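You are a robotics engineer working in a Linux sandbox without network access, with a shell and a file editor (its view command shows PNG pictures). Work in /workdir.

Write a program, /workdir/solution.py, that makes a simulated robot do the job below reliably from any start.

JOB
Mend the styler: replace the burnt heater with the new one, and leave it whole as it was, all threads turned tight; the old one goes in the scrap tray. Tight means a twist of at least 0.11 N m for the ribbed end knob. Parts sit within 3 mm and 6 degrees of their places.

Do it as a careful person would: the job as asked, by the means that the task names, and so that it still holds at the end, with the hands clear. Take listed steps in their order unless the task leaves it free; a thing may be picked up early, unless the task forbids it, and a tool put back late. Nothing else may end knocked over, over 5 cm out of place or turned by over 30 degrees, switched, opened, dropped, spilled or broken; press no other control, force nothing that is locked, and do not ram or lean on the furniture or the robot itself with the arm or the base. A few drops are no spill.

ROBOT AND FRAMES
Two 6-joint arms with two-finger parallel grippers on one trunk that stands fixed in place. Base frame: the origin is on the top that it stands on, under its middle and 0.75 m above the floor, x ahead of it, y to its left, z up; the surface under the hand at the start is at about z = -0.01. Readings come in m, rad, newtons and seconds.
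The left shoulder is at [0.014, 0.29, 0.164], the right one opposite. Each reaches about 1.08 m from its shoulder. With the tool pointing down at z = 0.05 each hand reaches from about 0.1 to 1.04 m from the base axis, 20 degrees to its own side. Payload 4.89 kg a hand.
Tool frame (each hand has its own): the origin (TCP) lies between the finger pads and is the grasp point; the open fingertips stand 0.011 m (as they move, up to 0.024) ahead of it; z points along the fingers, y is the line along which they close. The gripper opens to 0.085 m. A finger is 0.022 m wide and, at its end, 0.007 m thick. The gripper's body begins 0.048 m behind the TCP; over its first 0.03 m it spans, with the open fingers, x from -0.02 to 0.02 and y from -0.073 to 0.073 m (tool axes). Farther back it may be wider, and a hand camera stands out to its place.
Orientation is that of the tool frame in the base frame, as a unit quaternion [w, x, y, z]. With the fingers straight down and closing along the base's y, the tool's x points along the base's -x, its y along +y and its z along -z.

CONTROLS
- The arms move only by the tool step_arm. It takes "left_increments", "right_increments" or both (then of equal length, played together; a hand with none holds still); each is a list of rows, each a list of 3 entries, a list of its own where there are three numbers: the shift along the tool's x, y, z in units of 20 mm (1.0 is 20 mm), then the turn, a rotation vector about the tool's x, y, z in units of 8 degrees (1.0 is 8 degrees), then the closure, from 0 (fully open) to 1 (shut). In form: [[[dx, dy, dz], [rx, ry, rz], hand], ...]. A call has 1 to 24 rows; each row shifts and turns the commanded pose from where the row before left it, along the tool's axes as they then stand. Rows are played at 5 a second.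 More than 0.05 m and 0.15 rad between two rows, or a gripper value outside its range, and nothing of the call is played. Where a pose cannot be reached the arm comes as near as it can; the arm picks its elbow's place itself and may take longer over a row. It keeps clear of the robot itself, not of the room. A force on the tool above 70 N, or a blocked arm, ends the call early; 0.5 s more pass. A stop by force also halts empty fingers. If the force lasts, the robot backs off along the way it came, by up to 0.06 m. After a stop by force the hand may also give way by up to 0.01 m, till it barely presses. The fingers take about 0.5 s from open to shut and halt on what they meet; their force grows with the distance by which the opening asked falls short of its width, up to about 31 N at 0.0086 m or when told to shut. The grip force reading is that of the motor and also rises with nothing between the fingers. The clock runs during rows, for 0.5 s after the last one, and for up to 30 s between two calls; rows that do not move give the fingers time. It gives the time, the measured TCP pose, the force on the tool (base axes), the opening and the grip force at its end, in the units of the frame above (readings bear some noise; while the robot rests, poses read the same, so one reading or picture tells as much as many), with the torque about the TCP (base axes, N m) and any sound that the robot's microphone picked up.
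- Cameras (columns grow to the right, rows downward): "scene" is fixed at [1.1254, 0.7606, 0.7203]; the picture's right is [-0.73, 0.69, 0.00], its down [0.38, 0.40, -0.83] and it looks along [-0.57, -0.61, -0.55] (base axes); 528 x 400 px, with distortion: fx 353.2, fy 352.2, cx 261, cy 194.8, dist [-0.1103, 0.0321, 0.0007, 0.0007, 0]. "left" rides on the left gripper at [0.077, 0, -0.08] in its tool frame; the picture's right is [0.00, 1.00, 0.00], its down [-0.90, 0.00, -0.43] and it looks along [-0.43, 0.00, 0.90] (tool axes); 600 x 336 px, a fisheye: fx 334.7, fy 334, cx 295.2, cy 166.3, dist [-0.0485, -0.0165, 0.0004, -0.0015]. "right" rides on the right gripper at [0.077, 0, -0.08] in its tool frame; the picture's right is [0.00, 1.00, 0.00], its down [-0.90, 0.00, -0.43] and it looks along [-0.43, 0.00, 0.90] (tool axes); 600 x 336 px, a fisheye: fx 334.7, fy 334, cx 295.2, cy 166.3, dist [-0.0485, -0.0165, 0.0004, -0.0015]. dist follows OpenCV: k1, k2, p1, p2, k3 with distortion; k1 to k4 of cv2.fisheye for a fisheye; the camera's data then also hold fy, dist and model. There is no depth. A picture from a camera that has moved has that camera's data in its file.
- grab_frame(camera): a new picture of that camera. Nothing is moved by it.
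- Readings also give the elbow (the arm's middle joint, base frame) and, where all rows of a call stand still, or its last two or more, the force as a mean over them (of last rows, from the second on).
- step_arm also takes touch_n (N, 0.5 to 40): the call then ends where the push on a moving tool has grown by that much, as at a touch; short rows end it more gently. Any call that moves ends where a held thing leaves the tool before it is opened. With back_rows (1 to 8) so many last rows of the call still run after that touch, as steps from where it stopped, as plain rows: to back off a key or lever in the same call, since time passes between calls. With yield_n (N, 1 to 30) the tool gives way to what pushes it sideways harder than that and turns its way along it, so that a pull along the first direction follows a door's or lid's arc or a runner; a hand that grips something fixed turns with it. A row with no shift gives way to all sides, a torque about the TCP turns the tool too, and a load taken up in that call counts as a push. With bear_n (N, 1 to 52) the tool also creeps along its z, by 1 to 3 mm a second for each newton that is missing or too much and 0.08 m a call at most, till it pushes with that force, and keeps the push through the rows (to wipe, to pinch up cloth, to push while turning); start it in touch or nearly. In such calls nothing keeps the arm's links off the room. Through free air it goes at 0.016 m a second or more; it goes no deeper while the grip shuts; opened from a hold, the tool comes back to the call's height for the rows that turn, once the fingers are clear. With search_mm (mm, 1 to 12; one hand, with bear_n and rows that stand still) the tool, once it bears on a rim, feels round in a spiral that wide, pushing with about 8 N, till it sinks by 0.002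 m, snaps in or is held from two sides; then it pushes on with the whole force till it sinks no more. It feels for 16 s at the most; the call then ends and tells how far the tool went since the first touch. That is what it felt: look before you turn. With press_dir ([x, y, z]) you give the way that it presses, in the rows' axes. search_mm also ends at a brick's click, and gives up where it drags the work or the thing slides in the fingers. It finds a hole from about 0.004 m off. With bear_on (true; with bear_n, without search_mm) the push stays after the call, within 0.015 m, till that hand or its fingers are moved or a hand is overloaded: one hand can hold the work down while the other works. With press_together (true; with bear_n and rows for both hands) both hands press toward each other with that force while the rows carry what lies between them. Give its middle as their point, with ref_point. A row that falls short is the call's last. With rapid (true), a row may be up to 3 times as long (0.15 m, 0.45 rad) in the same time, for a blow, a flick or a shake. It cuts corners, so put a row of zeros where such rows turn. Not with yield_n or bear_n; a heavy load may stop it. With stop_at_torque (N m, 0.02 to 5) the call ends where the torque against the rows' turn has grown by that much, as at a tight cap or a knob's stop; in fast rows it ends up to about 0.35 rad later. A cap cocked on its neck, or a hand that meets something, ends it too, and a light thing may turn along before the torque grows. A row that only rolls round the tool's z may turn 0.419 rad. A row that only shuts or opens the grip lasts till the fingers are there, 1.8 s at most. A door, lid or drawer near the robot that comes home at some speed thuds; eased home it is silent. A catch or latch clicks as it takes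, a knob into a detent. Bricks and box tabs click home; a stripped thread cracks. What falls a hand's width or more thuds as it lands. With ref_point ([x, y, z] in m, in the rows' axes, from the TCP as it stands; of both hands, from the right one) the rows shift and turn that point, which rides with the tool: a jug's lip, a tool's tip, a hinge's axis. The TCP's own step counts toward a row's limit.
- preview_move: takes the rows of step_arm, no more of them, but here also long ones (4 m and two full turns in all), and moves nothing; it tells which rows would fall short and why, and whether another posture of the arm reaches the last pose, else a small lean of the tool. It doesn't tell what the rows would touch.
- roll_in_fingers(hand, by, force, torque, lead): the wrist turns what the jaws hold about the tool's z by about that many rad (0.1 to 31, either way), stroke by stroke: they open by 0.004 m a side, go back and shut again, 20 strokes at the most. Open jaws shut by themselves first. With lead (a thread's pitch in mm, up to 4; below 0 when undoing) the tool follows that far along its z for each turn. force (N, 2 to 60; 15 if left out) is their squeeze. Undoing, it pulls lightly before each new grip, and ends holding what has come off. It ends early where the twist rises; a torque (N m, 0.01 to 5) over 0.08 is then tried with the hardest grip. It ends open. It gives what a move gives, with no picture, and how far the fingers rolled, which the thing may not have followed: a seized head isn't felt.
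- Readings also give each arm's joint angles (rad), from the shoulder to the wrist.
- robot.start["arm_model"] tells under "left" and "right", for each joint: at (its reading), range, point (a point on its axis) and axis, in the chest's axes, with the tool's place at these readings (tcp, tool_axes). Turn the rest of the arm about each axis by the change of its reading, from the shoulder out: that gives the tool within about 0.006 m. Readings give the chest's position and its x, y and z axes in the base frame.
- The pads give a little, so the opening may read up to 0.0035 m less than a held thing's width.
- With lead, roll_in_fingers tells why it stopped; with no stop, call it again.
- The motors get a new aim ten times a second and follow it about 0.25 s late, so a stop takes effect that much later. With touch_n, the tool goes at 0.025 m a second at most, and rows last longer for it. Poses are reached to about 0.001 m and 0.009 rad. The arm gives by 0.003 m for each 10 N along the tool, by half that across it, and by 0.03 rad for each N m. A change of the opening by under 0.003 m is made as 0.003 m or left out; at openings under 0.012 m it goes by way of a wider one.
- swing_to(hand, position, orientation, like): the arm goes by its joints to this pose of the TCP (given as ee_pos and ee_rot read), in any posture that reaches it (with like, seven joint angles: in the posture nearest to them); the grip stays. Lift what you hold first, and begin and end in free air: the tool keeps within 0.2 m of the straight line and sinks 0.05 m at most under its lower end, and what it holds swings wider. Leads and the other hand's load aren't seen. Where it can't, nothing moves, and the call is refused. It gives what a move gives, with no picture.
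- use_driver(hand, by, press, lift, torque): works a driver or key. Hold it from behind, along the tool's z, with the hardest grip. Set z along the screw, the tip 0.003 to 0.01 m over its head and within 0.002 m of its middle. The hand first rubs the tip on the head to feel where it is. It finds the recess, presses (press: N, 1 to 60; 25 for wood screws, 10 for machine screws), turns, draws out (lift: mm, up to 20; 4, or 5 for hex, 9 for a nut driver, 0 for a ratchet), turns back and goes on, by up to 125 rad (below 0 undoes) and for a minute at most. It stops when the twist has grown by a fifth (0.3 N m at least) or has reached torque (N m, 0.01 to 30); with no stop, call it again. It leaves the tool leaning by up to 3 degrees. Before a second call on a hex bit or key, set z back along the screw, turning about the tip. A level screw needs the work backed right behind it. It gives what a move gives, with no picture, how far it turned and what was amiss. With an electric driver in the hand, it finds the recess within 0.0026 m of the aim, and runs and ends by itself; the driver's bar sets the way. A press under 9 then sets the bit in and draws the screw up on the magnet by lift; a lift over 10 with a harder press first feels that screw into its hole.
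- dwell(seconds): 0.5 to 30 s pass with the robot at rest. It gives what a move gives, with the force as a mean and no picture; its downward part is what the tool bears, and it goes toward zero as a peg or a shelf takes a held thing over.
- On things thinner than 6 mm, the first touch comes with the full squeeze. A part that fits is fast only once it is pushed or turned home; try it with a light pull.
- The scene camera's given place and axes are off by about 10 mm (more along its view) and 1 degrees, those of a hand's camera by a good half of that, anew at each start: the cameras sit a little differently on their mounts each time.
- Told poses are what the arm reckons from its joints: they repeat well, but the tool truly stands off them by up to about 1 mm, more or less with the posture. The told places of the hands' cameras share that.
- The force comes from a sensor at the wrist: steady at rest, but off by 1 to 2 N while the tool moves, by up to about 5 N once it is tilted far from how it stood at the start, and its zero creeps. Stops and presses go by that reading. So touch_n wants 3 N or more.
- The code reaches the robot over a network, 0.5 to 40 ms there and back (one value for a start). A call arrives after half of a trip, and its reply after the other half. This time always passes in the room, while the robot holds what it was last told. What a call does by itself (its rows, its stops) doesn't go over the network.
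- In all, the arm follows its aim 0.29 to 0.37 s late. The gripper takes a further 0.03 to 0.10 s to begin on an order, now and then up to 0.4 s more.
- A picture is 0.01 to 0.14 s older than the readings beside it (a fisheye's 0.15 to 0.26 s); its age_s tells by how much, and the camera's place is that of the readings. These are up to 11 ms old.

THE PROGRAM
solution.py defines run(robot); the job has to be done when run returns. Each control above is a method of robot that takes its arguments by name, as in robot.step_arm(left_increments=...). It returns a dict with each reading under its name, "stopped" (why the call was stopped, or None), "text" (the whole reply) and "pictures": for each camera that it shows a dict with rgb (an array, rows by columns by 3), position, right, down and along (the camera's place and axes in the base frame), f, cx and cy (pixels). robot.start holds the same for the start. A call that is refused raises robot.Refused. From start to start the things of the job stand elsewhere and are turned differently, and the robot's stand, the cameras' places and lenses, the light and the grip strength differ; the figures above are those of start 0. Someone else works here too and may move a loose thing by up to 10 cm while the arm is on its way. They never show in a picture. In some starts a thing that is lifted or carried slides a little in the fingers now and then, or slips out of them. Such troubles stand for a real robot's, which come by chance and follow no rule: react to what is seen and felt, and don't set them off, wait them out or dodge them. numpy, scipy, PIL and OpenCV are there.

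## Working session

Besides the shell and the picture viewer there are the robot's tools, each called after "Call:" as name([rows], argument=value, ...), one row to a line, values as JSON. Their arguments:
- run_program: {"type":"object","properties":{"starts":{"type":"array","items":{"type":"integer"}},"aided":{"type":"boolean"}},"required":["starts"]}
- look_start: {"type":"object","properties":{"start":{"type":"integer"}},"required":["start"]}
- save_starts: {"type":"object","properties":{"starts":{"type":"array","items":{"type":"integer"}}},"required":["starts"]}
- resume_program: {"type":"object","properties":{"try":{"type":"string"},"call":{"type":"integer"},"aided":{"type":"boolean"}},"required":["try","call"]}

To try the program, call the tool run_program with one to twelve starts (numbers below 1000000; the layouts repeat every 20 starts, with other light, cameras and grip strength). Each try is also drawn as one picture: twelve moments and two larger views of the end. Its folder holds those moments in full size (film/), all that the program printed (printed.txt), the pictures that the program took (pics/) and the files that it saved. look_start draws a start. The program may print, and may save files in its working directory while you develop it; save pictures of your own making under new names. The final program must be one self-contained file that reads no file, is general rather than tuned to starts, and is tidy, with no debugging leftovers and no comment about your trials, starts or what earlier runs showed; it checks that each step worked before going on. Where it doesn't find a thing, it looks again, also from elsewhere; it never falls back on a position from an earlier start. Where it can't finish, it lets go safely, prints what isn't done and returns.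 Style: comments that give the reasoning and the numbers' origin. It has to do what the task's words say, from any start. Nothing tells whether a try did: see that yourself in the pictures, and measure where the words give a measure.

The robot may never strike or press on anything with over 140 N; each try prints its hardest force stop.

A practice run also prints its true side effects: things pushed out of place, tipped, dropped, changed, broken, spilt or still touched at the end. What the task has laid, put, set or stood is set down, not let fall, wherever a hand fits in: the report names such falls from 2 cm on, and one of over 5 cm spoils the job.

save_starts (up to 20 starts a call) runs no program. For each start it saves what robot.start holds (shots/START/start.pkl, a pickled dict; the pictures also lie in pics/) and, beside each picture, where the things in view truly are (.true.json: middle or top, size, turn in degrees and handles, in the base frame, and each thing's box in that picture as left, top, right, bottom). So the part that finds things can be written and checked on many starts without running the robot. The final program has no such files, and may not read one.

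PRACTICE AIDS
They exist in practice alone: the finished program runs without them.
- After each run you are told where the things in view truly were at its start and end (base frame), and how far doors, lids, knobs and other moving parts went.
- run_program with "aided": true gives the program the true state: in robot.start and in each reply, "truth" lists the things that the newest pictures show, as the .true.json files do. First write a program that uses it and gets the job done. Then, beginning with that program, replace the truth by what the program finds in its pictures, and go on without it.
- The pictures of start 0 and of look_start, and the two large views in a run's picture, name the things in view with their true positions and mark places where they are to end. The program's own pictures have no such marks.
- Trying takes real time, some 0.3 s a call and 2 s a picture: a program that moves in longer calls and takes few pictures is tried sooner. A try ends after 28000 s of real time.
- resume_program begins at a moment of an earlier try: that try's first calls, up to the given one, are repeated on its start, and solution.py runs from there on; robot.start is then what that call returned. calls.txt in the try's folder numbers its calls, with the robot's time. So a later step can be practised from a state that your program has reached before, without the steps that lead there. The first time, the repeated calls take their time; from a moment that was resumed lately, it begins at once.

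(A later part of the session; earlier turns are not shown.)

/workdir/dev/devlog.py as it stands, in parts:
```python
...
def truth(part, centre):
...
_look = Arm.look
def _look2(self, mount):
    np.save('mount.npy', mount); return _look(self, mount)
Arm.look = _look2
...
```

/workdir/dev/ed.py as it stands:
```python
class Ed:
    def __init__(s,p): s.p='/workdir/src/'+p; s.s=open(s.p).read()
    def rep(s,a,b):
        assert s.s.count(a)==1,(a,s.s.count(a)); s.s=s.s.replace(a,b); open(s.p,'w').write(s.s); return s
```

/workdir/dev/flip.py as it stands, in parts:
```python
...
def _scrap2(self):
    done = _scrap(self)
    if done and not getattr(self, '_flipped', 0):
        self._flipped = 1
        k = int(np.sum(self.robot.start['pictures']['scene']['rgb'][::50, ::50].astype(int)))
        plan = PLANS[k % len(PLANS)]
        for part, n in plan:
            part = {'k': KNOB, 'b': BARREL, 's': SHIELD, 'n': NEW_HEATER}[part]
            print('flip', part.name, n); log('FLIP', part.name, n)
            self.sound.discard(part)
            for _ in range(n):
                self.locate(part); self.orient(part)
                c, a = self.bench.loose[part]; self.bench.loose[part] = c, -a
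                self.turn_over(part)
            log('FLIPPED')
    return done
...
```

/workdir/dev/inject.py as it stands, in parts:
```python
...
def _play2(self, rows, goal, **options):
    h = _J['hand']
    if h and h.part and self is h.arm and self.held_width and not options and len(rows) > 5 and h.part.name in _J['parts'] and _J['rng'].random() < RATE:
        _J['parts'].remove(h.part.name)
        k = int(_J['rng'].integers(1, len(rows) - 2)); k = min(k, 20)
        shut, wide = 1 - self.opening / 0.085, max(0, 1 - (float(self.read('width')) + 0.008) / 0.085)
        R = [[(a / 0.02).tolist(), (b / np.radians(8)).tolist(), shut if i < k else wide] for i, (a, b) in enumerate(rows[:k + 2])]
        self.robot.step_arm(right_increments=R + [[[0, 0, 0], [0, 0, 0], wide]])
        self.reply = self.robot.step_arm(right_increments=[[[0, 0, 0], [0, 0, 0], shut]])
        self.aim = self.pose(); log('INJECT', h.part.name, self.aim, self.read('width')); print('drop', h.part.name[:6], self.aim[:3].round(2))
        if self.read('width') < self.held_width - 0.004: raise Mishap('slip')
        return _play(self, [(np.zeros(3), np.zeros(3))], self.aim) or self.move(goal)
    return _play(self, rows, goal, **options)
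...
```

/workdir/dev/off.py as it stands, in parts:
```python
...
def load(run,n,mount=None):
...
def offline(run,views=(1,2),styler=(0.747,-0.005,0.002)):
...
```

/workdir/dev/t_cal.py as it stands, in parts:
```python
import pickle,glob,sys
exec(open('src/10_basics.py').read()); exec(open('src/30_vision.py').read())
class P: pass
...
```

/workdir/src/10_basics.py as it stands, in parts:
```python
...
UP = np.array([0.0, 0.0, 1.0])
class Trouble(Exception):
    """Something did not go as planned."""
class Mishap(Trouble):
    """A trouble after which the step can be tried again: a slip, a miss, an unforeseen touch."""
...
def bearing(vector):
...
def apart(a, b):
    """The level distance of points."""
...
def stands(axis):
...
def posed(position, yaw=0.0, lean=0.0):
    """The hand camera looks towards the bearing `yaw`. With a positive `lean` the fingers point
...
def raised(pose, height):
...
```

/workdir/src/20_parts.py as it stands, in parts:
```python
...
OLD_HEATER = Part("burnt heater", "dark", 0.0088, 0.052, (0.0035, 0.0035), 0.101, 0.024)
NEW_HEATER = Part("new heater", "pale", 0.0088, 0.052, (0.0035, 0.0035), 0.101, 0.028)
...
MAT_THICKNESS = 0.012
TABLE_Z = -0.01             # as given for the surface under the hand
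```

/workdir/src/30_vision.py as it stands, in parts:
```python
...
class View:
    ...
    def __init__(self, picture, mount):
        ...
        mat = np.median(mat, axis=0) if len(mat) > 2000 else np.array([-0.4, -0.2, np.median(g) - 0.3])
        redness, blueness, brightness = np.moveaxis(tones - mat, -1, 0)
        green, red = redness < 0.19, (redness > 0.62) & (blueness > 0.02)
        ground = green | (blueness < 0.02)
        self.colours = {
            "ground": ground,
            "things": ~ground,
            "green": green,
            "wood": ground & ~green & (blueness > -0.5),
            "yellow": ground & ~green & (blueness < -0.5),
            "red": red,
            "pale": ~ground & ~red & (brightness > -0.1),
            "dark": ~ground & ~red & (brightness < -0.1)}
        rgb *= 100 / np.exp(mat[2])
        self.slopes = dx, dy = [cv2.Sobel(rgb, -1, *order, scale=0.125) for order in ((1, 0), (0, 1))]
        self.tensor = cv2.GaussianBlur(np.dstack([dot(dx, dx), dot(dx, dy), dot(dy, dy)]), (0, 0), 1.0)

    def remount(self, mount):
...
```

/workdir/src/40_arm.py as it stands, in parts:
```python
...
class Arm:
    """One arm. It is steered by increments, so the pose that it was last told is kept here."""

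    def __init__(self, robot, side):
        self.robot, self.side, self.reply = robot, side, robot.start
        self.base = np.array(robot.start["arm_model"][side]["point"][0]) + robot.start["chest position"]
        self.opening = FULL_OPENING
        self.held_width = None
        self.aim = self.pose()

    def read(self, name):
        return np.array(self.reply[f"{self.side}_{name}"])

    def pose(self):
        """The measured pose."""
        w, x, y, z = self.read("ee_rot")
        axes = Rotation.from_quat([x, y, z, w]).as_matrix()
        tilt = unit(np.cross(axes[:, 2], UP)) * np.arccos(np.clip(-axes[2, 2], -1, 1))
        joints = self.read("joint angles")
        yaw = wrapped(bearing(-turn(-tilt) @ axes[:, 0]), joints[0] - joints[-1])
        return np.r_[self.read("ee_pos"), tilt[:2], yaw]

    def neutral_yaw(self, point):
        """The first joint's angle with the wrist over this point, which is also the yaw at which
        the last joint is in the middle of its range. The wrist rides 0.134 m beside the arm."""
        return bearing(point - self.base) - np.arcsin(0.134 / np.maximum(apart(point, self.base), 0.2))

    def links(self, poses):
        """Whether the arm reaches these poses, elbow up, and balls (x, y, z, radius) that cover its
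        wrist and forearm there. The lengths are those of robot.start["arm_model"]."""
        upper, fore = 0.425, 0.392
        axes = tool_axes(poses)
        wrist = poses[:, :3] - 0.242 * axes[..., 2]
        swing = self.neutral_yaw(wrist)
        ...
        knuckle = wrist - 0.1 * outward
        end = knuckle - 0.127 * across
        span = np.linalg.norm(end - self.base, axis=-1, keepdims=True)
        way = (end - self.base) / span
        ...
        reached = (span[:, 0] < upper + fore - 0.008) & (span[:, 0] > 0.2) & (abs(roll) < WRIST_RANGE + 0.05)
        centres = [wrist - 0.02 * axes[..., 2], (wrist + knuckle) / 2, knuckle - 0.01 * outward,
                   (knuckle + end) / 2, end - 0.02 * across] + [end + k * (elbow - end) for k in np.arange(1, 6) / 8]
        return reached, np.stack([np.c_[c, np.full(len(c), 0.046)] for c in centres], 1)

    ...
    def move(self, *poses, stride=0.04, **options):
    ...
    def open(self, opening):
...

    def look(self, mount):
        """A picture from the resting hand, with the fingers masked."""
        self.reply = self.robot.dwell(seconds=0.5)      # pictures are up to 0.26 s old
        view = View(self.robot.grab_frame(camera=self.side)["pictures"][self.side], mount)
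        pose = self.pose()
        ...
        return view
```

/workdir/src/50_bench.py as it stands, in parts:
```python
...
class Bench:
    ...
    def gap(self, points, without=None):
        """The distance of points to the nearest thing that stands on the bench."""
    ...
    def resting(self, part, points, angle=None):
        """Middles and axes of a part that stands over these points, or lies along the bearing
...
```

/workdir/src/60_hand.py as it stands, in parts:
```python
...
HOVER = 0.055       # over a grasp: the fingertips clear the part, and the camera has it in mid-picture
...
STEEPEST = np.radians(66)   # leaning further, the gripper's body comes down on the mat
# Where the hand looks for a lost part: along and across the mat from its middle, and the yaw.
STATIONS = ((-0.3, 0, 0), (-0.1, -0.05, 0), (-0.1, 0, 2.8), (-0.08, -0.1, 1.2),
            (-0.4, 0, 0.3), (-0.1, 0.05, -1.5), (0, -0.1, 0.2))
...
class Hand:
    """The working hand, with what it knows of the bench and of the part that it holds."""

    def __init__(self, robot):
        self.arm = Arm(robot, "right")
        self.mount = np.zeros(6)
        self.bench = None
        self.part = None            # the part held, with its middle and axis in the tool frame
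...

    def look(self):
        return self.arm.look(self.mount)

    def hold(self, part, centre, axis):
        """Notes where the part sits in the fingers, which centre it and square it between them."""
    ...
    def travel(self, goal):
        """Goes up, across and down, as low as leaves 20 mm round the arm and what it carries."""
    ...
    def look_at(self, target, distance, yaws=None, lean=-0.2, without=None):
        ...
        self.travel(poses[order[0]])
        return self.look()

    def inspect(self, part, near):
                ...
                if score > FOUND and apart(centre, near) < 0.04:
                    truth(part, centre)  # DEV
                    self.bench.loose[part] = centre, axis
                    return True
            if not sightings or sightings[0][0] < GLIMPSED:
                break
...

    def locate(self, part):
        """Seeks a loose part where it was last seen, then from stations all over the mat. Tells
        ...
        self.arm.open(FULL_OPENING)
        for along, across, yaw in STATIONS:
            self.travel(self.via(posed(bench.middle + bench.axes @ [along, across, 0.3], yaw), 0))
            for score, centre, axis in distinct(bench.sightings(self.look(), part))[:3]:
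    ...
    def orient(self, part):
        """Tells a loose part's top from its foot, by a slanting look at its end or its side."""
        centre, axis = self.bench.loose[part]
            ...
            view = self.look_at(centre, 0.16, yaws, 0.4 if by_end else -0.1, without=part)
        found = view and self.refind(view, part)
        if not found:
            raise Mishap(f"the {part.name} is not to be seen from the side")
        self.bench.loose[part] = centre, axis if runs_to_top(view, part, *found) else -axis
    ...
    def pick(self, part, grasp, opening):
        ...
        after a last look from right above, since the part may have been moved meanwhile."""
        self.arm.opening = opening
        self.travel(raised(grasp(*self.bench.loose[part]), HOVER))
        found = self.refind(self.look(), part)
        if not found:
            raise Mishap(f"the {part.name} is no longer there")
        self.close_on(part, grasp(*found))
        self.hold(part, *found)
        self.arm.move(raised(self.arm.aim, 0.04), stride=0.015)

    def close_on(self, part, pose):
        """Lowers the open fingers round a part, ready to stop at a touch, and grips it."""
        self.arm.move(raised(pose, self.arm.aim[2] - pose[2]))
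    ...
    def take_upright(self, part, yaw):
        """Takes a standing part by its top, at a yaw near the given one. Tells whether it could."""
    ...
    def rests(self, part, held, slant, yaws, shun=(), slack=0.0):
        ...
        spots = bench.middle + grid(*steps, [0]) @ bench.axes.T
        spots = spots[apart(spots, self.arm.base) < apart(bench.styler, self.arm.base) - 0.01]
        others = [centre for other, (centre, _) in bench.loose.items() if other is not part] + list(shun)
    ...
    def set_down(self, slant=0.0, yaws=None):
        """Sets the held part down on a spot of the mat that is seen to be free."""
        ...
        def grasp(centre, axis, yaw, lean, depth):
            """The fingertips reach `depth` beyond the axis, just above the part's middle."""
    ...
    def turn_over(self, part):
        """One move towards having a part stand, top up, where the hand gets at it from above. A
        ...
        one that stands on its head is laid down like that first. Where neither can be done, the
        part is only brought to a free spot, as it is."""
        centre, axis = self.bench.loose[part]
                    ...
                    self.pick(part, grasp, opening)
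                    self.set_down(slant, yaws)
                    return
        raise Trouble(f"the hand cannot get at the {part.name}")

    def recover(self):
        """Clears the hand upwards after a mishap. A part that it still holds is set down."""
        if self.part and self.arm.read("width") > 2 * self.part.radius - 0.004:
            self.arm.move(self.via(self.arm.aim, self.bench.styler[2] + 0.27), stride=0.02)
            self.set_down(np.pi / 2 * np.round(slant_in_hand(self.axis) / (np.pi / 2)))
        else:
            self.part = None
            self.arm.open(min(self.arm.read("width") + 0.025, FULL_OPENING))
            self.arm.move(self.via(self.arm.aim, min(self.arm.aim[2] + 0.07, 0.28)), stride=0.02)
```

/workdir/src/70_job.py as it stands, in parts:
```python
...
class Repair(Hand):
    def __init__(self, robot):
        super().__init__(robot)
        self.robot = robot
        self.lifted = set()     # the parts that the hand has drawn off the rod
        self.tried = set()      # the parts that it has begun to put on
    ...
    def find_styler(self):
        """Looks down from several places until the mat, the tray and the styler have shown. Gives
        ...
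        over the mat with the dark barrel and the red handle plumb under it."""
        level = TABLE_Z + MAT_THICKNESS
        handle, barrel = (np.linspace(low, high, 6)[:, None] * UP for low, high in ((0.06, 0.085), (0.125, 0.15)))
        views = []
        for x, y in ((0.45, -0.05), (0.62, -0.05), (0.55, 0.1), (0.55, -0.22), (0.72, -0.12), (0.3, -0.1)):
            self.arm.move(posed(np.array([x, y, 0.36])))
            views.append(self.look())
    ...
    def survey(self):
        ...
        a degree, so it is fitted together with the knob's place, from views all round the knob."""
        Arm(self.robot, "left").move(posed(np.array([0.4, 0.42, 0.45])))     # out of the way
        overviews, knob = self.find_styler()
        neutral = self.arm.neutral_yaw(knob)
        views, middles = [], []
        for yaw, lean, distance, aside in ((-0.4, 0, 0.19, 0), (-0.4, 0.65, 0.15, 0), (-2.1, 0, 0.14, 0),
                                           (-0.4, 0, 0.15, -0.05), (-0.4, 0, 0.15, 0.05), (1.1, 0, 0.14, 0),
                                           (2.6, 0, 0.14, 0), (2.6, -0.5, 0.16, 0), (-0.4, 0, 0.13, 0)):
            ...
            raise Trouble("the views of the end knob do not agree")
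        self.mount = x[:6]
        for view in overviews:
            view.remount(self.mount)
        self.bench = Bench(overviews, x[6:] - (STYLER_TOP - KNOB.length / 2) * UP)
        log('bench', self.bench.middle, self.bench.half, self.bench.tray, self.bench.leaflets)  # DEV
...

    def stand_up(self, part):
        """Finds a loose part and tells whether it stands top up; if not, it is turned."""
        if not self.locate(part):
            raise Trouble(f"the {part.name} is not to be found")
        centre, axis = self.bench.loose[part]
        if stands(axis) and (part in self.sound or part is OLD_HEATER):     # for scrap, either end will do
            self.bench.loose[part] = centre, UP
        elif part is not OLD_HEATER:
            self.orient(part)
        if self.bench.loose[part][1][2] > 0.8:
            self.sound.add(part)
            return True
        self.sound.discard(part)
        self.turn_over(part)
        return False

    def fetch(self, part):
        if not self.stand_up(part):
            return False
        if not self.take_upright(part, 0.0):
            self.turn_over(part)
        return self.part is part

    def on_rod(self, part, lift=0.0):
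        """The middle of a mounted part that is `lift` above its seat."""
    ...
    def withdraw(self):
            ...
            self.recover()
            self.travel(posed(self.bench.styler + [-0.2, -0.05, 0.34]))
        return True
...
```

Call:
run_program(starts=[120,121,122,123,124,125,126,127,128,129,130,131], aided=true)

```text
start 120: the program ran to its end; ended at 445 s after 285 calls; force stops 0; side effects: none; picture: runs/019_start120/film.png
truly, at the start (base frame, m): new heater middle [0.646, -0.012, 0.028], turned -32.0 degrees; bristle barrel middle [0.747, -0.005, 0.138], turned -180.0 degrees; ribbed end knob middle [0.747, -0.005, 0.184], turned -180.0 degrees; scrap tray top [0.972, 0.0, 0.006], turned -180.0 degrees; styler leaflet middle [0.726, -0.331, 0.123], turned 178.0 degrees; styler handle middle [0.747, -0.005, 0.096], turned -180.0 degrees; green work board middle [0.747, -0.06, 0.019], turned -180.0 degrees
truly, at the end (base frame, m): new heater middle [0.747, -0.006, 0.129], turned 0.0 degrees; bristle barrel middle [0.747, -0.006, 0.138], turned -179.0 degrees; ribbed end knob middle [0.747, -0.005, 0.184], turned 99.0 degrees; burnt heater middle [0.96, -0.004, 0.015], turned -63.0 degrees; scrap tray top [0.972, 0.0, 0.006], turned 180.0 degrees; styler handle middle [0.747, -0.005, 0.096], turned 179.0 degrees; green work board middle [0.747, -0.06, 0.019], turned 180.0 degrees; styler leaflet middle [0.726, -0.331, 0.123], turned 178.0 degrees
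The styler is mended.

start 121: the program ran to its end; ended at 483 s after 307 calls; force stops 0; side effects: none; picture: runs/019_start121/film.png
truly, at the start (base frame, m): new heater middle [0.604, 0.116, -0.001], turned 180.0 degrees; bristle barrel middle [0.747, -0.005, 0.138], turned 180.0 degrees; ribbed end knob middle [0.747, -0.005, 0.184], turned 180.0 degrees; scrap tray top [0.972, 0.0, 0.006], turned 180.0 degrees; styler handle middle [0.747, -0.005, 0.096], turned 180.0 degrees
truly, at the end (base frame, m): new heater middle [0.747, -0.006, 0.129], turned 152.0 degrees; bristle barrel middle [0.747, -0.005, 0.138], turned 180.0 degrees; ribbed end knob middle [0.747, -0.005, 0.184], turned 91.0 degrees; burnt heater middle [0.962, -0.01, 0.015], turned -52.0 degrees; scrap tray top [0.972, 0.0, 0.006], turned 180.0 degrees; styler handle middle [0.747, -0.005, 0.096], turned 179.0 degrees; green work board middle [0.747, -0.06, 0.019], turned 180.0 degrees; styler leaflet middle [0.663, -0.355, 0.123], turned -176.0 degrees
The styler is mended.

start 122: the program ran to its end; ended at 432 s after 283 calls; force stops 0; side effects: none; picture: runs/019_start122/film.png
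truly, at the start (base frame, m): new heater middle [0.579, 0.031, 0.028], turned -146.0 degrees; bristle barrel middle [0.747, -0.005, 0.138], turned 180.0 degrees; ribbed end knob middle [0.747, -0.005, 0.184], turned 180.0 degrees; scrap tray top [0.972, 0.0, 0.006], turned 180.0 degrees; styler leaflet middle [0.808, -0.339, 0.123], turned -176.0 degrees
truly, at the end (base frame, m): new heater middle [0.747, -0.005, 0.129], turned -149.0 degrees; bristle barrel middle [0.747, -0.004, 0.138], turned -180.0 degrees; ribbed end knob middle [0.747, -0.005, 0.184], turned 102.0 degrees; burnt heater middle [0.956, -0.009, 0.015], turned -58.0 degrees; scrap tray top [0.972, 0.0, 0.006], turned 180.0 degrees; styler handle middle [0.747, -0.005, 0.096], turned 179.0 degrees; green work board middle [0.747, -0.06, 0.019], turned 180.0 degrees
The styler is mended.

start 123: the program ran to its end; ended at 461 s after 292 calls; force stops 0; side effects: none; picture: runs/019_start123/film.png
truly, at the start (base frame, m): new heater middle [0.717, -0.082, 0.028], turned 129.0 degrees; bristle barrel middle [0.747, -0.005, 0.138], turned -180.0 degrees; ribbed end knob middle [0.747, -0.005, 0.184], turned -180.0 degrees; scrap tray top [0.972, 0.0, 0.006], turned -180.0 degrees
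truly, at the end (base frame, m): new heater middle [0.748, -0.006, 0.129], turned -166.0 degrees; bristle barrel middle [0.747, -0.006, 0.138], turned -179.0 degrees; ribbed end knob middle [0.747, -0.005, 0.184], turned 95.0 degrees; burnt heater middle [0.962, -0.016, 0.015], turned 138.0 degrees; scrap tray top [0.972, 0.0, 0.006], turned 180.0 degrees; styler handle middle [0.747, -0.005, 0.096], turned 179.0 degrees; green work board middle [0.747, -0.06, 0.019], turned 180.0 degrees; styler leaflet middle [0.701, -0.362, 0.123], turned -175.0 degrees
Trying again: the part has left the fingers.
The styler is mended.

start 124: the program ran to its end; ended at 436 s after 289 calls; force stops 0; side effects: none; picture: runs/019_start124/film.png
truly, at the start (base frame, m): new heater middle [0.541, -0.153, 0.028], turned -32.0 degrees; heat shield middle [0.747, -0.105, 0.133], turned 180.0 degrees; bristle barrel middle [0.747, -0.105, 0.138], turned -180.0 degrees; ribbed end knob middle [0.747, -0.105, 0.184], turned -180.0 degrees; scrap tray top [0.972, -0.1, 0.006], turned -180.0 degrees; styler leaflet middle [0.728, -0.465, 0.123], turned -176.0 degrees; styler handle middle [0.747, -0.105, 0.096], turned -180.0 degrees; green work board middle [0.747, -0.16, 0.019], turned -180.0 degrees
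truly, at the end (base frame, m): new heater middle [0.748, -0.105, 0.129], turned -36.0 degrees; heat shield middle [0.748, -0.105, 0.133], turned -179.0 degrees; bristle barrel middle [0.747, -0.105, 0.138], turned 179.0 degrees; ribbed end knob middle [0.747, -0.105, 0.184], turned 105.0 degrees; burnt heater middle [0.967, -0.116, 0.015], turned -38.0 degrees; scrap tray top [0.972, -0.1, 0.006], turned 180.0 degrees; styler handle middle [0.747, -0.105, 0.096], turned 179.0 degrees; green work board middle [0.747, -0.16, 0.019], turned 180.0 degrees; styler leaflet middle [0.728, -0.465, 0.123], turned -176.0 degrees
The styler is mended.

start 125: the program ran to its end; ended at 447 s after 284 calls; force stops 0; side effects: none; picture: runs/019_start125/film.png
truly, at the start (base frame, m): new heater middle [0.736, 0.076, 0.028], turned -78.0 degrees; bristle barrel middle [0.747, -0.005, 0.138], turned 180.0 degrees; ribbed end knob middle [0.747, -0.005, 0.184], turned 180.0 degrees; scrap tray top [0.972, 0.0, 0.006], turned 180.0 degrees
truly, at the end (base frame, m): new heater middle [0.747, -0.006, 0.129], turned -139.0 degrees; bristle barrel middle [0.747, -0.005, 0.138], turned -179.0 degrees; ribbed end knob middle [0.747, -0.005, 0.184], turned 99.0 degrees; burnt heater middle [0.965, -0.01, 0.015], turned -38.0 degrees; scrap tray top [0.972, 0.0, 0.006], turned 180.0 degrees; styler handle middle [0.747, -0.005, 0.096], turned 179.0 degrees; green work board middle [0.747, -0.06, 0.019], turned 180.0 degrees
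The styler is mended.

start 126: the program ran to its end; ended at 448 s after 284 calls; force stops 0; side effects: none; picture: runs/019_start126/film.png
truly, at the start (base frame, m): new heater middle [0.771, -0.084, 0.028], turned -149.0 degrees; bristle barrel middle [0.747, -0.005, 0.138], turned 180.0 degrees; ribbed end knob middle [0.747, -0.005, 0.184], turned 180.0 degrees; scrap tray top [0.972, 0.0, 0.006], turned 180.0 degrees; styler leaflet middle [0.711, -0.335, 0.123], turned -177.0 degrees; styler handle middle [0.747, -0.005, 0.096], turned 180.0 degrees
truly, at the end (base frame, m): new heater middle [0.747, -0.005, 0.129], turned -38.0 degrees; bristle barrel middle [0.747, -0.006, 0.138], turned 180.0 degrees; ribbed end knob middle [0.747, -0.005, 0.184], turned 97.0 degrees; burnt heater middle [0.958, -0.01, 0.015], turned -56.0 degrees; scrap tray top [0.972, 0.0, 0.006], turned 180.0 degrees; styler handle middle [0.747, -0.005, 0.096], turned 179.0 degrees; green work board middle [0.747, -0.06, 0.019], turned 180.0 degrees; styler leaflet middle [0.711, -0.335, 0.123], turned -177.0 degrees
The styler is mended.

start 127: the program ran to its end; ended at 436 s after 284 calls; force stops 0; side effects: none; picture: runs/019_start127/film.png
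truly, at the start (base frame, m): new heater middle [0.559, -0.072, 0.028], turned -178.0 degrees; bristle barrel middle [0.747, -0.005, 0.138], turned 180.0 degrees; ribbed end knob middle [0.747, -0.005, 0.184], turned 180.0 degrees; scrap tray top [0.972, 0.0, 0.006], turned 180.0 degrees; styler leaflet middle [0.716, -0.369, 0.123], turned -176.0 degrees
truly, at the end (base frame, m): new heater middle [0.747, -0.005, 0.129], turned 178.0 degrees; bristle barrel middle [0.747, -0.005, 0.138], turned -179.0 degrees; ribbed end knob middle [0.747, -0.005, 0.184], turned 97.0 degrees; burnt heater middle [0.963, -0.02, 0.015], turned -34.0 degrees; scrap tray top [0.972, 0.0, 0.006], turned 180.0 degrees; styler handle middle [0.747, -0.005, 0.096], turned 179.0 degrees; green work board middle [0.747, -0.06, 0.019], turned 180.0 degrees; styler leaflet middle [0.716, -0.369, 0.123], turned -176.0 degrees
The styler is mended.

start 128: the program ran to its end; ended at 430 s after 284 calls; force stops 0; side effects: none; picture: runs/019_start128/film.png
truly, at the start (base frame, m): new heater middle [0.547, 0.007, 0.028], turned 2.0 degrees; bristle barrel middle [0.747, -0.005, 0.138], turned 180.0 degrees; ribbed end knob middle [0.747, -0.005, 0.184], turned 180.0 degrees; scrap tray top [0.972, 0.0, 0.006], turned 180.0 degrees; styler leaflet middle [0.697, -0.369, 0.123], turned -173.0 degrees; styler handle middle [0.747, -0.005, 0.096], turned 180.0 degrees
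truly, at the end (base frame, m): new heater middle [0.747, -0.006, 0.129], turned -3.0 degrees; bristle barrel middle [0.747, -0.006, 0.138], turned 179.0 degrees; ribbed end knob middle [0.747, -0.005, 0.184], turned 99.0 degrees; burnt heater middle [0.947, -0.005, 0.015], turned -49.0 degrees; scrap tray top [0.972, 0.0, 0.006], turned 180.0 degrees; styler handle middle [0.747, -0.005, 0.096], turned 179.0 degrees; green work board middle [0.747, -0.06, 0.019], turned 180.0 degrees; styler leaflet middle [0.697, -0.369, 0.123], turned -173.0 degrees
The styler is mended.

start 129: the program ran to its end; ended at 440 s after 284 calls; force stops 0; side effects: none; picture: runs/019_start129/film.png
truly, at the start (base frame, m): new heater middle [0.646, -0.07, 0.028], turned -100.0 degrees; bristle barrel middle [0.747, -0.005, 0.138], turned 180.0 degrees; ribbed end knob middle [0.747, -0.005, 0.184], turned 180.0 degrees; scrap tray top [0.972, 0.0, 0.006], turned 180.0 degrees
truly, at the end (base frame, m): new heater middle [0.747, -0.005, 0.129], turned -104.0 degrees; bristle barrel middle [0.747, -0.005, 0.138], turned 178.0 degrees; ribbed end knob middle [0.747, -0.005, 0.184], turned 96.0 degrees; burnt heater middle [0.956, -0.012, 0.015], turned -43.0 degrees; scrap tray top [0.972, 0.0, 0.006], turned 180.0 degrees; styler handle middle [0.747, -0.005, 0.096], turned 179.0 degrees; green work board middle [0.747, -0.06, 0.019], turned 180.0 degrees
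The styler is mended.

start 130: the program ran to its end; ended at 448 s after 286 calls; force stops 0; side effects: none; picture: runs/019_start130/film.png
truly, at the start (base frame, m): new heater middle [0.622, -0.054, 0.028], turned 153.0 degrees; heat shield middle [0.747, -0.005, 0.133], turned 180.0 degrees; bristle barrel middle [0.747, -0.005, 0.138], turned 180.0 degrees; ribbed end knob middle [0.747, -0.005, 0.184], turned 180.0 degrees; scrap tray top [0.972, 0.0, 0.006], turned 180.0 degrees; styler leaflet middle [0.804, -0.339, 0.123], turned -180.0 degrees; styler handle middle [0.747, -0.005, 0.096], turned 180.0 degrees
truly, at the end (base frame, m): new heater middle [0.747, -0.005, 0.129], turned 148.0 degrees; bristle barrel middle [0.747, -0.006, 0.138], turned 180.0 degrees; ribbed end knob middle [0.747, -0.005, 0.184], turned 94.0 degrees; burnt heater middle [0.962, -0.009, 0.015], turned -51.0 degrees; scrap tray top [0.972, 0.0, 0.006], turned 180.0 degrees; styler handle middle [0.747, -0.005, 0.096], turned 179.0 degrees; green work board middle [0.747, -0.06, 0.019], turned 180.0 degrees
The styler is mended.

start 131: the program ran to its end; ended at 457 s after 295 calls; force stops 0; side effects: none; picture: runs/019_start131/film.png
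truly, at the start (base frame, m): new heater middle [0.639, 0.018, 0.028], turned 52.0 degrees; bristle barrel middle [0.747, -0.005, 0.138], turned 180.0 degrees; ribbed end knob middle [0.747, -0.005, 0.184], turned 180.0 degrees; scrap tray top [0.972, 0.0, 0.006], turned 180.0 degrees
truly, at the end (base frame, m): new heater middle [0.747, -0.005, 0.129], turned 27.0 degrees; bristle barrel middle [0.747, -0.005, 0.138], turned 178.0 degrees; ribbed end knob middle [0.747, -0.005, 0.184], turned 75.0 degrees; burnt heater middle [0.96, -0.013, 0.015], turned -46.0 degrees; scrap tray top [0.972, 0.0, 0.006], turned 180.0 degrees; styler handle middle [0.747, -0.005, 0.096], turned 179.0 degrees; green work board middle [0.747, -0.06, 0.019], turned 180.0 degrees
Trying again: the end knob is no longer there.
The styler is mended.
```

```bash
cd /workdir && for k in 120 124 127; do grep -A1 '  twist' runs/019_start$k/log.txt | tail -6 | sed 's/ at \[.*F \[/ F [/' | cut -c1-110; echo; done; python3 - <<'EOF'
import cv2,glob,numpy as np
ims=[]
for k in (0,1,4,5,9,14):
    f=glob.glob(f'/workdir/shots/{k}/pics/*scene.png')[0]; im=cv2.imread(f); cv2.putText(im,str(k),(5,20),0,0.7,(0,255,255),2); ims.append(im)
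cv2.imwrite('/tmp/a.png',np.vstack([np.hstack(ims[:3]),np.hstack(ims[3:])]))
import pickle
for k in range(20):
    s=pickle.load(open(f'/workdir/shots/{k}/start.pkl','rb')); print(k,np.round(s['chest position'],3),np.round(s['right_ee_pos'],2),np.round(s['left_ee_pos'],2),np.round(s['pictures']['scene']['position'],2))
EOF
```

```text
  twist 0.18
   play r 1 {} F [-0.6  0.  -0.1] T [-0.03 -0.11  0.2 ] w 0.0251 t 433.1 
  twist 0.2
   play r 1 {} F [-0.2 -0.2 -0.1] T [ 0.   -0.04  0.23] w 0.0251 t 433.9 
  twist 0.23
   play r 1 {} F [-0.5  0.   0. ] T [ 0.01 -0.08 -0.02] w 0.0251 t 434.8 

  twist 0.17
   play r 1 {} F [ 0.9 -2.4  0.3] T [0.18 0.06 0.21] w 0.026 t 425.4 
  twist 0.21
   play r 1 {} F [ 1.7 -3.4  0.9] T [0.11 0.06 0.23] w 0.026 t 426.2 
  twist 0.23
   play r 1 {} F [ 0.5 -0.9  0. ] T [0.13 0.   0.  ] w 0.026 t 427.0 

  twist 0.18
   play r 1 {} F [ 0.6 -0.1  0.2] T [0.02 0.05 0.21] w 0.0255 t 425.2 
  twist 0.21
   play r 1 {} F [ 0.1  0.1 -0.2] T [-0.02 -0.01  0.23] w 0.0255 t 426.0 
  twist 0.23
   play r 1 {} F [ 0.   0.  -0.2] T [ 0.01 -0.01  0.  ] w 0.0255 t 426.8 

0 [0.    0.    0.164] [ 0.56 -0.25  0.37] [0.45 0.14 0.42] [1.13 0.76 0.72]
1 [-0.    -0.     0.164] [ 0.55 -0.27  0.35] [0.5  0.25 0.39] [-0.32  0.49  1.26]
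2 [0.    0.    0.164] [ 0.53 -0.19  0.38] [0.51 0.23 0.4 ] [1.08 0.68 0.89]
3 [-0.     0.     0.164] [ 0.44 -0.18  0.44] [0.54 0.17 0.39] [0.77 0.53 1.25]
4 [ 0.    -0.     0.164] [ 0.5  -0.24  0.36] [0.53 0.19 0.4 ] [1.14 0.43 1.47]
5 [-0.    -0.     0.164] [ 0.36 -0.15  0.45] [0.49 0.27 0.38] [0.29 0.46 1.43]
6 [0.    0.    0.164] [ 0.52 -0.2   0.37] [0.53 0.19 0.39] [1.06 0.57 1.01]
7 [ 0.    -0.     0.164] [ 0.53 -0.2   0.39] [0.51 0.24 0.37] [0.93 0.78 0.94]
8 [-0.     0.     0.164] [ 0.51 -0.22  0.42] [0.52 0.2  0.39] [1.19 0.53 0.88]
9 [-0.     0.     0.164] [ 0.45 -0.15  0.41] [0.5  0.25 0.4 ] [1.14 0.24 1.1 ]
10 [ 0.    -0.     0.164] [ 0.53 -0.18  0.39] [0.56 0.2  0.35] [0.5  0.44 1.39]
11 [-0.    -0.     0.164] [ 0.53 -0.19  0.37] [0.52 0.21 0.4 ] [1.22 0.16 1.01]
12 [-0.     0.     0.164] [ 0.5  -0.26  0.41] [0.53 0.18 0.38] [1.   0.68 1.01]
13 [ 0.    -0.     0.164] [ 0.44 -0.18  0.44] [0.46 0.13 0.43] [1.25 0.77 1.23]
14 [-0.     0.     0.164] [ 0.53 -0.19  0.37] [0.51 0.23 0.39] [-0.39  0.47  1.22]
15 [-0.     0.     0.164] [ 0.45 -0.15  0.45] [0.46 0.13 0.42] [-0.93  0.37  1.28]
16 [-0.    -0.     0.164] [ 0.51 -0.23  0.35] [0.53 0.19 0.37] [1.24 1.13 1.57]
17 [-0.    -0.     0.164] [ 0.44 -0.17  0.45] [0.53 0.19 0.38] [-0.07 -0.    0.86]
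18 [ 0.    -0.     0.164] [ 0.52 -0.21  0.36] [0.51 0.24 0.42] [1.1  0.68 0.86]
19 [-0.     0.     0.164] [ 0.51 -0.24  0.42] [0.44 0.17 0.42] [0.92 0.61 1.13]
```

View /tmp/a.png

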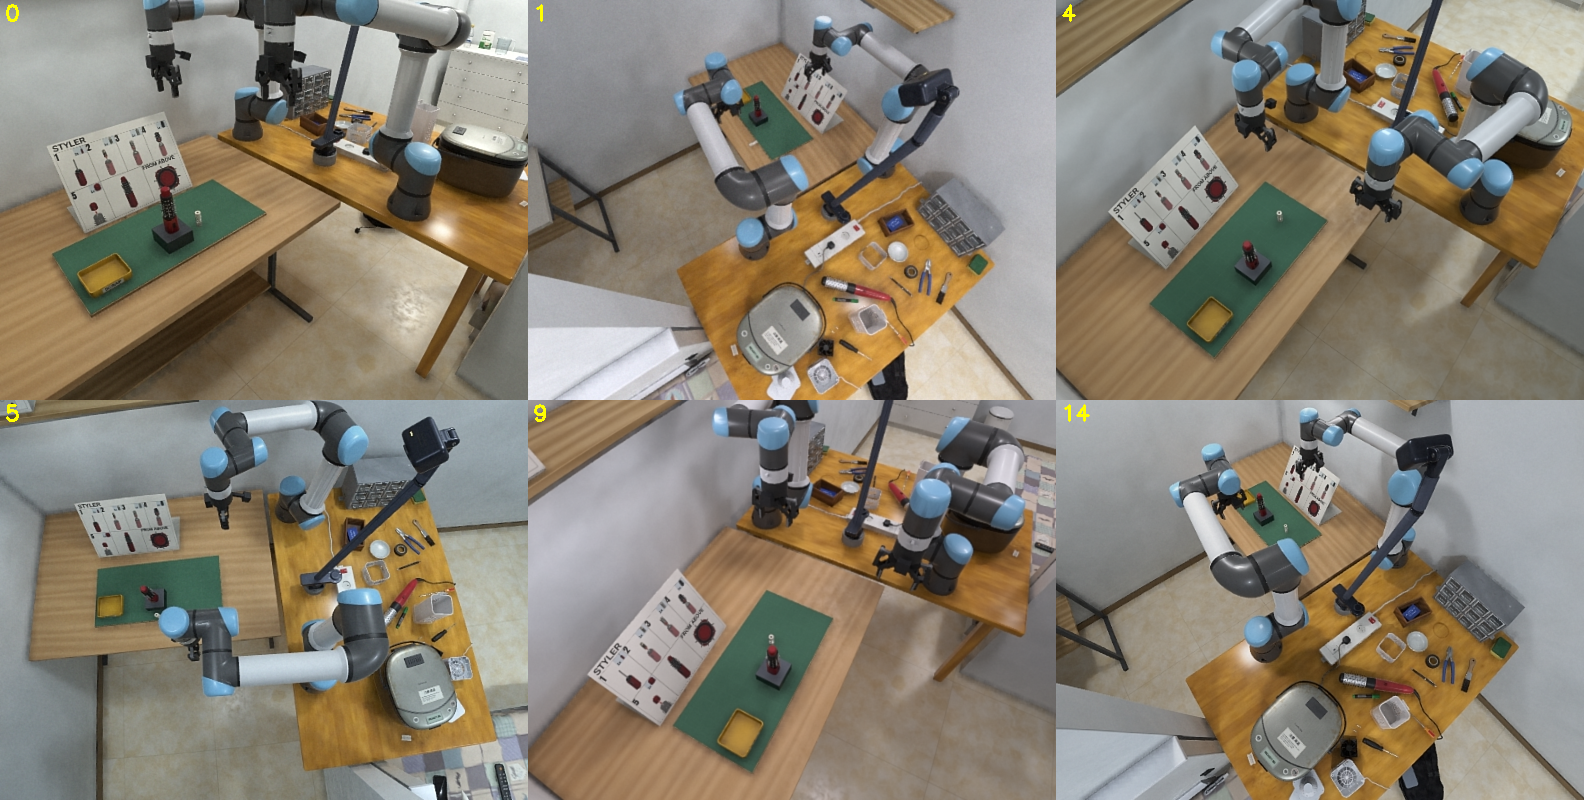

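```bash
cd /workdir && python3 - <<'EOF'
import pickle,numpy as np
np.set_printoptions(precision=3,suppress=True,linewidth=200)
s=pickle.load(open('/workdir/shots/0/start.pkl','rb'))
for side in ('left','right'):
    m=s['arm_model'][side]; print(side)
    for k in range(len(m['at'])): print('  ',m['at'][k],m['range'][k],np.array(m['point'][k]),np.array(m['axis'][k]))
import json,glob
P=[]
for k in range(20):
    for f in sorted(glob.glob(f'/workdir/shots/{k}/pics/*.true.json')):
        d=json.load(open(f)); d=d if isinstance(d,list) else d.get('things',d)
        h=[t for t in d if t['name']=='new heater']
        if h: P.append(tuple(h[0].get('centre',h[0].get('middle'))[:2])); break
print(sorted(P))
EOF
```

```text
left
   0.34139 [-2.96706, 2.96706] [0.06 0.42 0.  ] [ 0.  0. -1.]
   -0.04625 [-1.65806, 1.95477] [0.014 0.29  0.   ] [0.335 0.942 0.   ]
   0.0 [0.0, 0.0] [0.014 0.29  0.   ] [0. 0. 0.]
   1.44059 [0.03491, 2.86234] [0.039 0.42  0.425] [0.335 0.942 0.   ]
   1.39434 [-1.15192, 4.76475] [0.403 0.291 0.493] [-0.335 -0.942  0.   ]
   1.5708 [-2.96706, 2.96706] [0.36  0.171 0.493] [ 0.942 -0.335  0.   ]
   0.34139 [-3.05433, 3.05433] [0.455 0.138 0.393] [0. 0. 1.]
right
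   0.06615 [-2.96706, 2.96706] [ 0.06 -0.42  0.  ] [0. 0. 1.]
   0.04032 [-1.65806, 1.95477] [ 0.051 -0.282  0.   ] [-0.066  0.998  0.   ]
   0.0 [0.0, 0.0] [ 0.051 -0.282  0.   ] [0. 0. 0.]
   1.4673 [0.03491, 2.86234] [ 0.077 -0.412  0.425] [-0.066  0.998  0.   ]
   1.50657 [-1.15192, 4.76475] [ 0.467 -0.386  0.45 ] [ 0.066 -0.998  0.   ]
   1.57115 [-2.96706, 2.96706] [ 0.459 -0.259  0.45 ] [-0.998 -0.066  0.001]
   0.06632 [-3.05433, 3.05433] [ 0.558 -0.253  0.349] [-0.001 -0.001 -1.   ]
[(0.535, 0.075), (0.538, -0.049), (0.541, -0.153), (0.547, 0.007), (0.559, -0.072), (0.579, 0.031), (0.58, -0.054), (0.6, -0.029), (0.604, 0.116), (0.622, -0.054), (0.631, -0.083), (0.632, 0.081), (0.639, 0.018), (0.646, -0.07), (0.646, -0.012), (0.696, -0.092), (0.717, -0.082), (0.736, 0.076), (0.771, -0.084), (0.793, -0.078)]
```

```bash
cd /workdir && cp -r src /tmp/src_019 && python3 - <<'EOF'
exec(open('/workdir/dev/ed.py').read())
Ed('30_vision.py').rep('''            "wood": ground & ~green & (blueness > -0.5),
''','')
e=Ed('40_arm.py')
e.rep('''    """One arm. It is steered by increments, so the pose that it was last told is kept here."""

    def __init__(self, robot, side):
        self.robot, self.side, self.reply = robot, side, robot.start
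        self.base = np.array(robot.start["arm_model"][side]["point"][0]) + robot.start["chest position"]
''','''    """One arm. It is steered by increments, so the pose that it was last told is kept here."""

    def __init__(self, robot, side):
        self.robot, self.side, self.reply = robot, side, robot.start
        self.mirror = 1 if side == "right" else -1      # the left arm is the right one's mirror image
        self.base = np.array(robot.start["arm_model"][side]["point"][0]) + robot.start["chest position"]
        self.parked = posed(np.array([0.38, -0.38 * self.mirror, 0.42]))    # clear of the other arm
        self.mount = np.zeros(6)    # the correction of its camera's mount, once that is measured
''')
e.rep("axes[:, 0]), joints[0] - joints[-1])","axes[:, 0]), self.mirror * (joints[0] - joints[-1]))")
e.rep('''        """The first joint's angle with the wrist over this point, which is also the yaw at which
        the last joint is in the middle of its range. The wrist rides 0.134 m beside the arm."""
        return bearing(point - self.base) - np.arcsin(0.134 / np.maximum(apart(point, self.base), 0.2))
''','''        """The arm's bearing with the wrist over this point, which is also the yaw at which the last
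        joint is in the middle of its range. The wrist rides 0.134 m beside the arm."""
        return bearing(point - self.base) - self.mirror * np.arcsin(0.134 / np.maximum(apart(point, self.base), 0.2))
''')
e.rep("        end = knuckle - 0.127 * across\n","        end = knuckle - 0.127 * self.mirror * across\n")
e.rep('''        centres = [wrist - 0.02 * axes[..., 2], (wrist + knuckle) / 2, knuckle - 0.01 * outward,
                   (knuckle + end) / 2, end - 0.02 * across] + [end + k * (elbow - end) for k in np.arange(1, 6) / 8]
''','''        centres = [wrist - 0.02 * axes[..., 2], (wrist + knuckle) / 2, knuckle - 0.01 * outward, (knuckle + end) / 2,
                   end - 0.02 * self.mirror * across] + [end + k * (elbow - end) for k in np.arange(1, 6) / 8]
''')
e.rep("    def look(self, mount):","    def look(self):")
e.rep('["pictures"][self.side], mount)','["pictures"][self.side], self.mount)')

e=Ed('60_hand.py')
e.rep('''    """The working hand, with what it knows of the bench and of the part that it holds."""

    def __init__(self, robot):
        self.arm = Arm(robot, "right")
        self.mount = np.zeros(6)
''','''    """The working hand, with what it knows of the bench and of the part that it holds. The arm that
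    is nearer to the styler does the job; the far one only fetches what is out of its reach."""

    def __init__(self, robot):
        self.near, self.far = Arm(robot, "right"), Arm(robot, "left")
        self.arm = self.near
''')
e.rep('''    def look(self):
        return self.arm.look(self.mount)
''','''    def use(self, arm):
        """Goes on with this arm, once the other is out of its way."""
        if arm is not self.arm:
            self.travel(self.arm.parked)
            self.arm = arm
''')
e.s=e.s.replace("self.look()","self.arm.look()")
e.rep('''        for along, across, yaw in STATIONS:
            self.travel(''','''        for along, across, yaw in STATIONS * np.array([1, self.arm.mirror, self.arm.mirror]):
            self.travel(''')
e.rep("# Where the hand looks for a lost part:","# Where the right hand looks for a lost part:")
e.rep('''        """Tells a loose part's top from its foot, by a slanting look at its end or its side."""''',
'''        """Tells a loose part's top from its foot, by a slanting look at its end or its side. Tells
        whether there was room for that."""''')
e.rep('''        found = view and self.refind(view, part)
        if not found:
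''','''        if not view:
            return False
        found = self.refind(view, part)
        if not found:
''')
e.rep('''truth(part, centre)  # DEV

    def refind''','''truth(part, centre)  # DEV
        return True

    def refind''')
e.rep('''        self.arm.opening = opening
        self.travel(raised(grasp(*self.bench.loose[part]), HOVER))
        found = self.refind(self.arm.look(), part)
        if not found:
            raise Mishap(f"the {part.name} is no longer there")
        self.close_on(part, grasp(*found))
        self.hold(part, *found)
''','''        self.arm.opening = opening
        known = self.bench.loose[part]
        self.travel(raised(grasp(*known), HOVER))
        found = self.refind(self.arm.look(), part)
        if not found:
            raise Mishap(f"the {part.name} is no longer there")
        if self.arm is self.far:    # its camera's mount has not been measured
            found = known
        self.close_on(part, grasp(*found))
        self.hold(part, *found)
''')
e.rep("spots[apart(spots, self.arm.base) < apart(bench.styler, self.arm.base) - 0.01]","spots[apart(spots, self.near.base) < apart(bench.styler, self.near.base) - 0.01]")
e.rep('''        part is only brought to a free spot, as it is."""''','''        part is only brought to a free spot, as it is. Tells whether the hand got at it."""''')
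e.rep('''                    self.set_down(slant, yaws)
                    return
        raise Trouble(f"the hand cannot get at the {part.name}")
''','''                    self.set_down(slant, yaws)
                    return True
        return False

    def shift(self, part):
        """Makes that move with whichever arm can."""
        for arm in (self.near, self.far):
            self.use(arm)
            if self.turn_over(part):
                return
        raise Trouble(f"neither hand can get at the {part.name}")
''')

e=Ed('70_job.py')
e.s=e.s.replace("self.look()","self.arm.look()")
e.rep("        self.robot = robot\n","")
e.rep('''        level = TABLE_Z + MAT_THICKNESS
''','''        self.far.move(self.far.parked)
        level = TABLE_Z + MAT_THICKNESS
''')
e.rep("self.arm.move(posed(np.array([x, y, 0.36])))","self.arm.move(posed(np.array([x, y * self.arm.mirror, 0.36])))")
e.rep('''        Arm(self.robot, "left").move(posed(np.array([0.4, 0.42, 0.45])))     # out of the way
        overviews, knob = self.find_styler()
''','''        overviews, knob = self.find_styler()
        if apart(knob, self.far.base) < apart(knob, self.near.base) - 0.02:
            self.arm, self.near, self.far = self.far, self.far, self.near
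            overviews, knob = self.find_styler()
''')
e.rep('''        self.mount = x[:6]
        for view in overviews:
            view.remount(self.mount)
''','''        self.arm.mount = x[:6]
        for view in overviews:
            view.remount(self.arm.mount)
''')
i=e.s.index("    def stand_up(self, part):"); j=e.s.index("    def on_rod(")
e.rep(e.s[i:j],'''    def stand_up(self, part):
        """Finds a loose part and tells whether it stands top up; if not, it is turned."""
        self.use(self.near)
        if not self.locate(part):
            raise Trouble(f"the {part.name} is not to be found")
        centre, axis = self.bench.loose[part]
        if stands(axis) and (part in self.sound or part is OLD_HEATER):     # for scrap, either end will do
            self.bench.loose[part] = centre, UP
        elif part is OLD_HEATER or not self.orient(part) or self.bench.loose[part][1][2] < 0.8:
            self.sound.discard(part)
            self.shift(part)
            return False
        self.sound.add(part)
        return True

    def fetch(self, part):
        """Tells whether the hand has got the part by its top."""
        if self.stand_up(part) and not self.take_upright(part, 0.0):
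            self.shift(part)
        return self.part is part

''')
e.rep("self.travel(posed(self.bench.styler + [-0.2, -0.05, 0.34]))","self.travel(self.arm.parked)")

p='/workdir/dev/devlog.py'; s=open(p).read()
s=s.replace('''def _look2(self, mount):
    np.save('mount.npy', mount); return _look(self, mount)''','''def _look2(self):
    if self.mount.any(): np.save('mount.npy', self.mount)
    return _look(self)'''); open(p,'w').write(s)
p='/workdir/dev/flip.py'; s=open(p).read(); s=s.replace("self.robot.start","self.arm.robot.start"); open(p,'w').write(s)
p='/workdir/dev/inject.py'; s=open(p).read()
s=s.replace("self.robot.step_arm(right_increments=R + [[[0, 0, 0], [0, 0, 0], wide]])","self.robot.step_arm(**{self.side + '_increments': R + [[[0, 0, 0], [0, 0, 0], wide]]})")
s=s.replace("self.robot.step_arm(right_increments=[[[0, 0, 0], [0, 0, 0], shut]])","self.robot.step_arm(**{self.side + '_increments': [[[0, 0, 0], [0, 0, 0], shut]]})")
open(p,'w').write(s)
EOF
cat > /tmp/t4.py <<'EOF'
exec(open('/workdir/dev/off.py').read())
import time, multiprocessing as mp
H=offline('019_start125'); B=H.bench
class Done(Exception): pass
def pick(*a): raise Done
H.pick=pick; H.travel=lambda g:None
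def look(): return True
H.near.look=look
def can(f,*a):
    try: f(*a); return False
    except Done: return True
def job(a):
    x,y,ang=a; part=NEW_HEATER; B.loose={}
    c,ax=B.resting(part,np.array([x,y,0]),ang)
    if B.gap(c)<0.012+(0.014 if ang is not None else 0): return ' '
    B.loose={part:(c,ax)}; H.arm=H.near
    if ang is None and can(H.take_upright,part,0.0): return '.'
    if can(H.turn_over,part): return 'r'
    H.arm=H.far
    return 'L' if can(H.turn_over,part) else 'X'
if __name__=='__main__':
    xs=np.arange(0.5,1.0,0.04); ys=np.arange(0.18,-0.23,-0.04)+0.005
    with mp.Pool(2) as p:
        res=[np.array(p.map(job,[(x,y,ang) for y in ys for x in xs],4)).reshape(len(ys),-1) for ang in (None,0.1,1.5)]
    for k,y in enumerate(ys): print('%5.2f'%y,' | '.join(''.join(r[k]) for r in res))
EOF
time python3 /tmp/t4.py
```

```text
 0.18 ......rrrrLLL | rrrrrrrrLLLLL | rrrrrrrrLLLLL
 0.14 .......rrrrrL | rrrrrrrrrLLLL | rrrrrrrrLLLLL
 0.10 ........rrrrr | XXXXXXrrLLLXX | rrrrrrrrrLrLL
 0.06 ......r.rrr   | rrrrr   rr    | rrrrr   rr   
 0.02 .....  L.rrrr | rrrrr    r    | rrrrr    r   
-0.02 .....r  X.rrr | rrrrr   Xr  X | rrrrr   Xr  X
-0.06 .....   ..r   | rrrrr   rr    | rrrrr   rr   
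-0.10 ..........rrr | rrrrrrrrrrrrr | rrrrrrrrrrrrX
-0.14 ...........rr | rrrrrrrrrrrrr | rrrrrrrrrrrrr
-0.18 ...........rr | rrrrrrrrrrrrr | rrrrrrrrrrrrX
-0.22 .....rrrrrrrr | XXXXXXXXXXXXX | rrrrrrXXXXXXX
real	0m25.931s
user	0m44.617s
sys	0m4.232s
```

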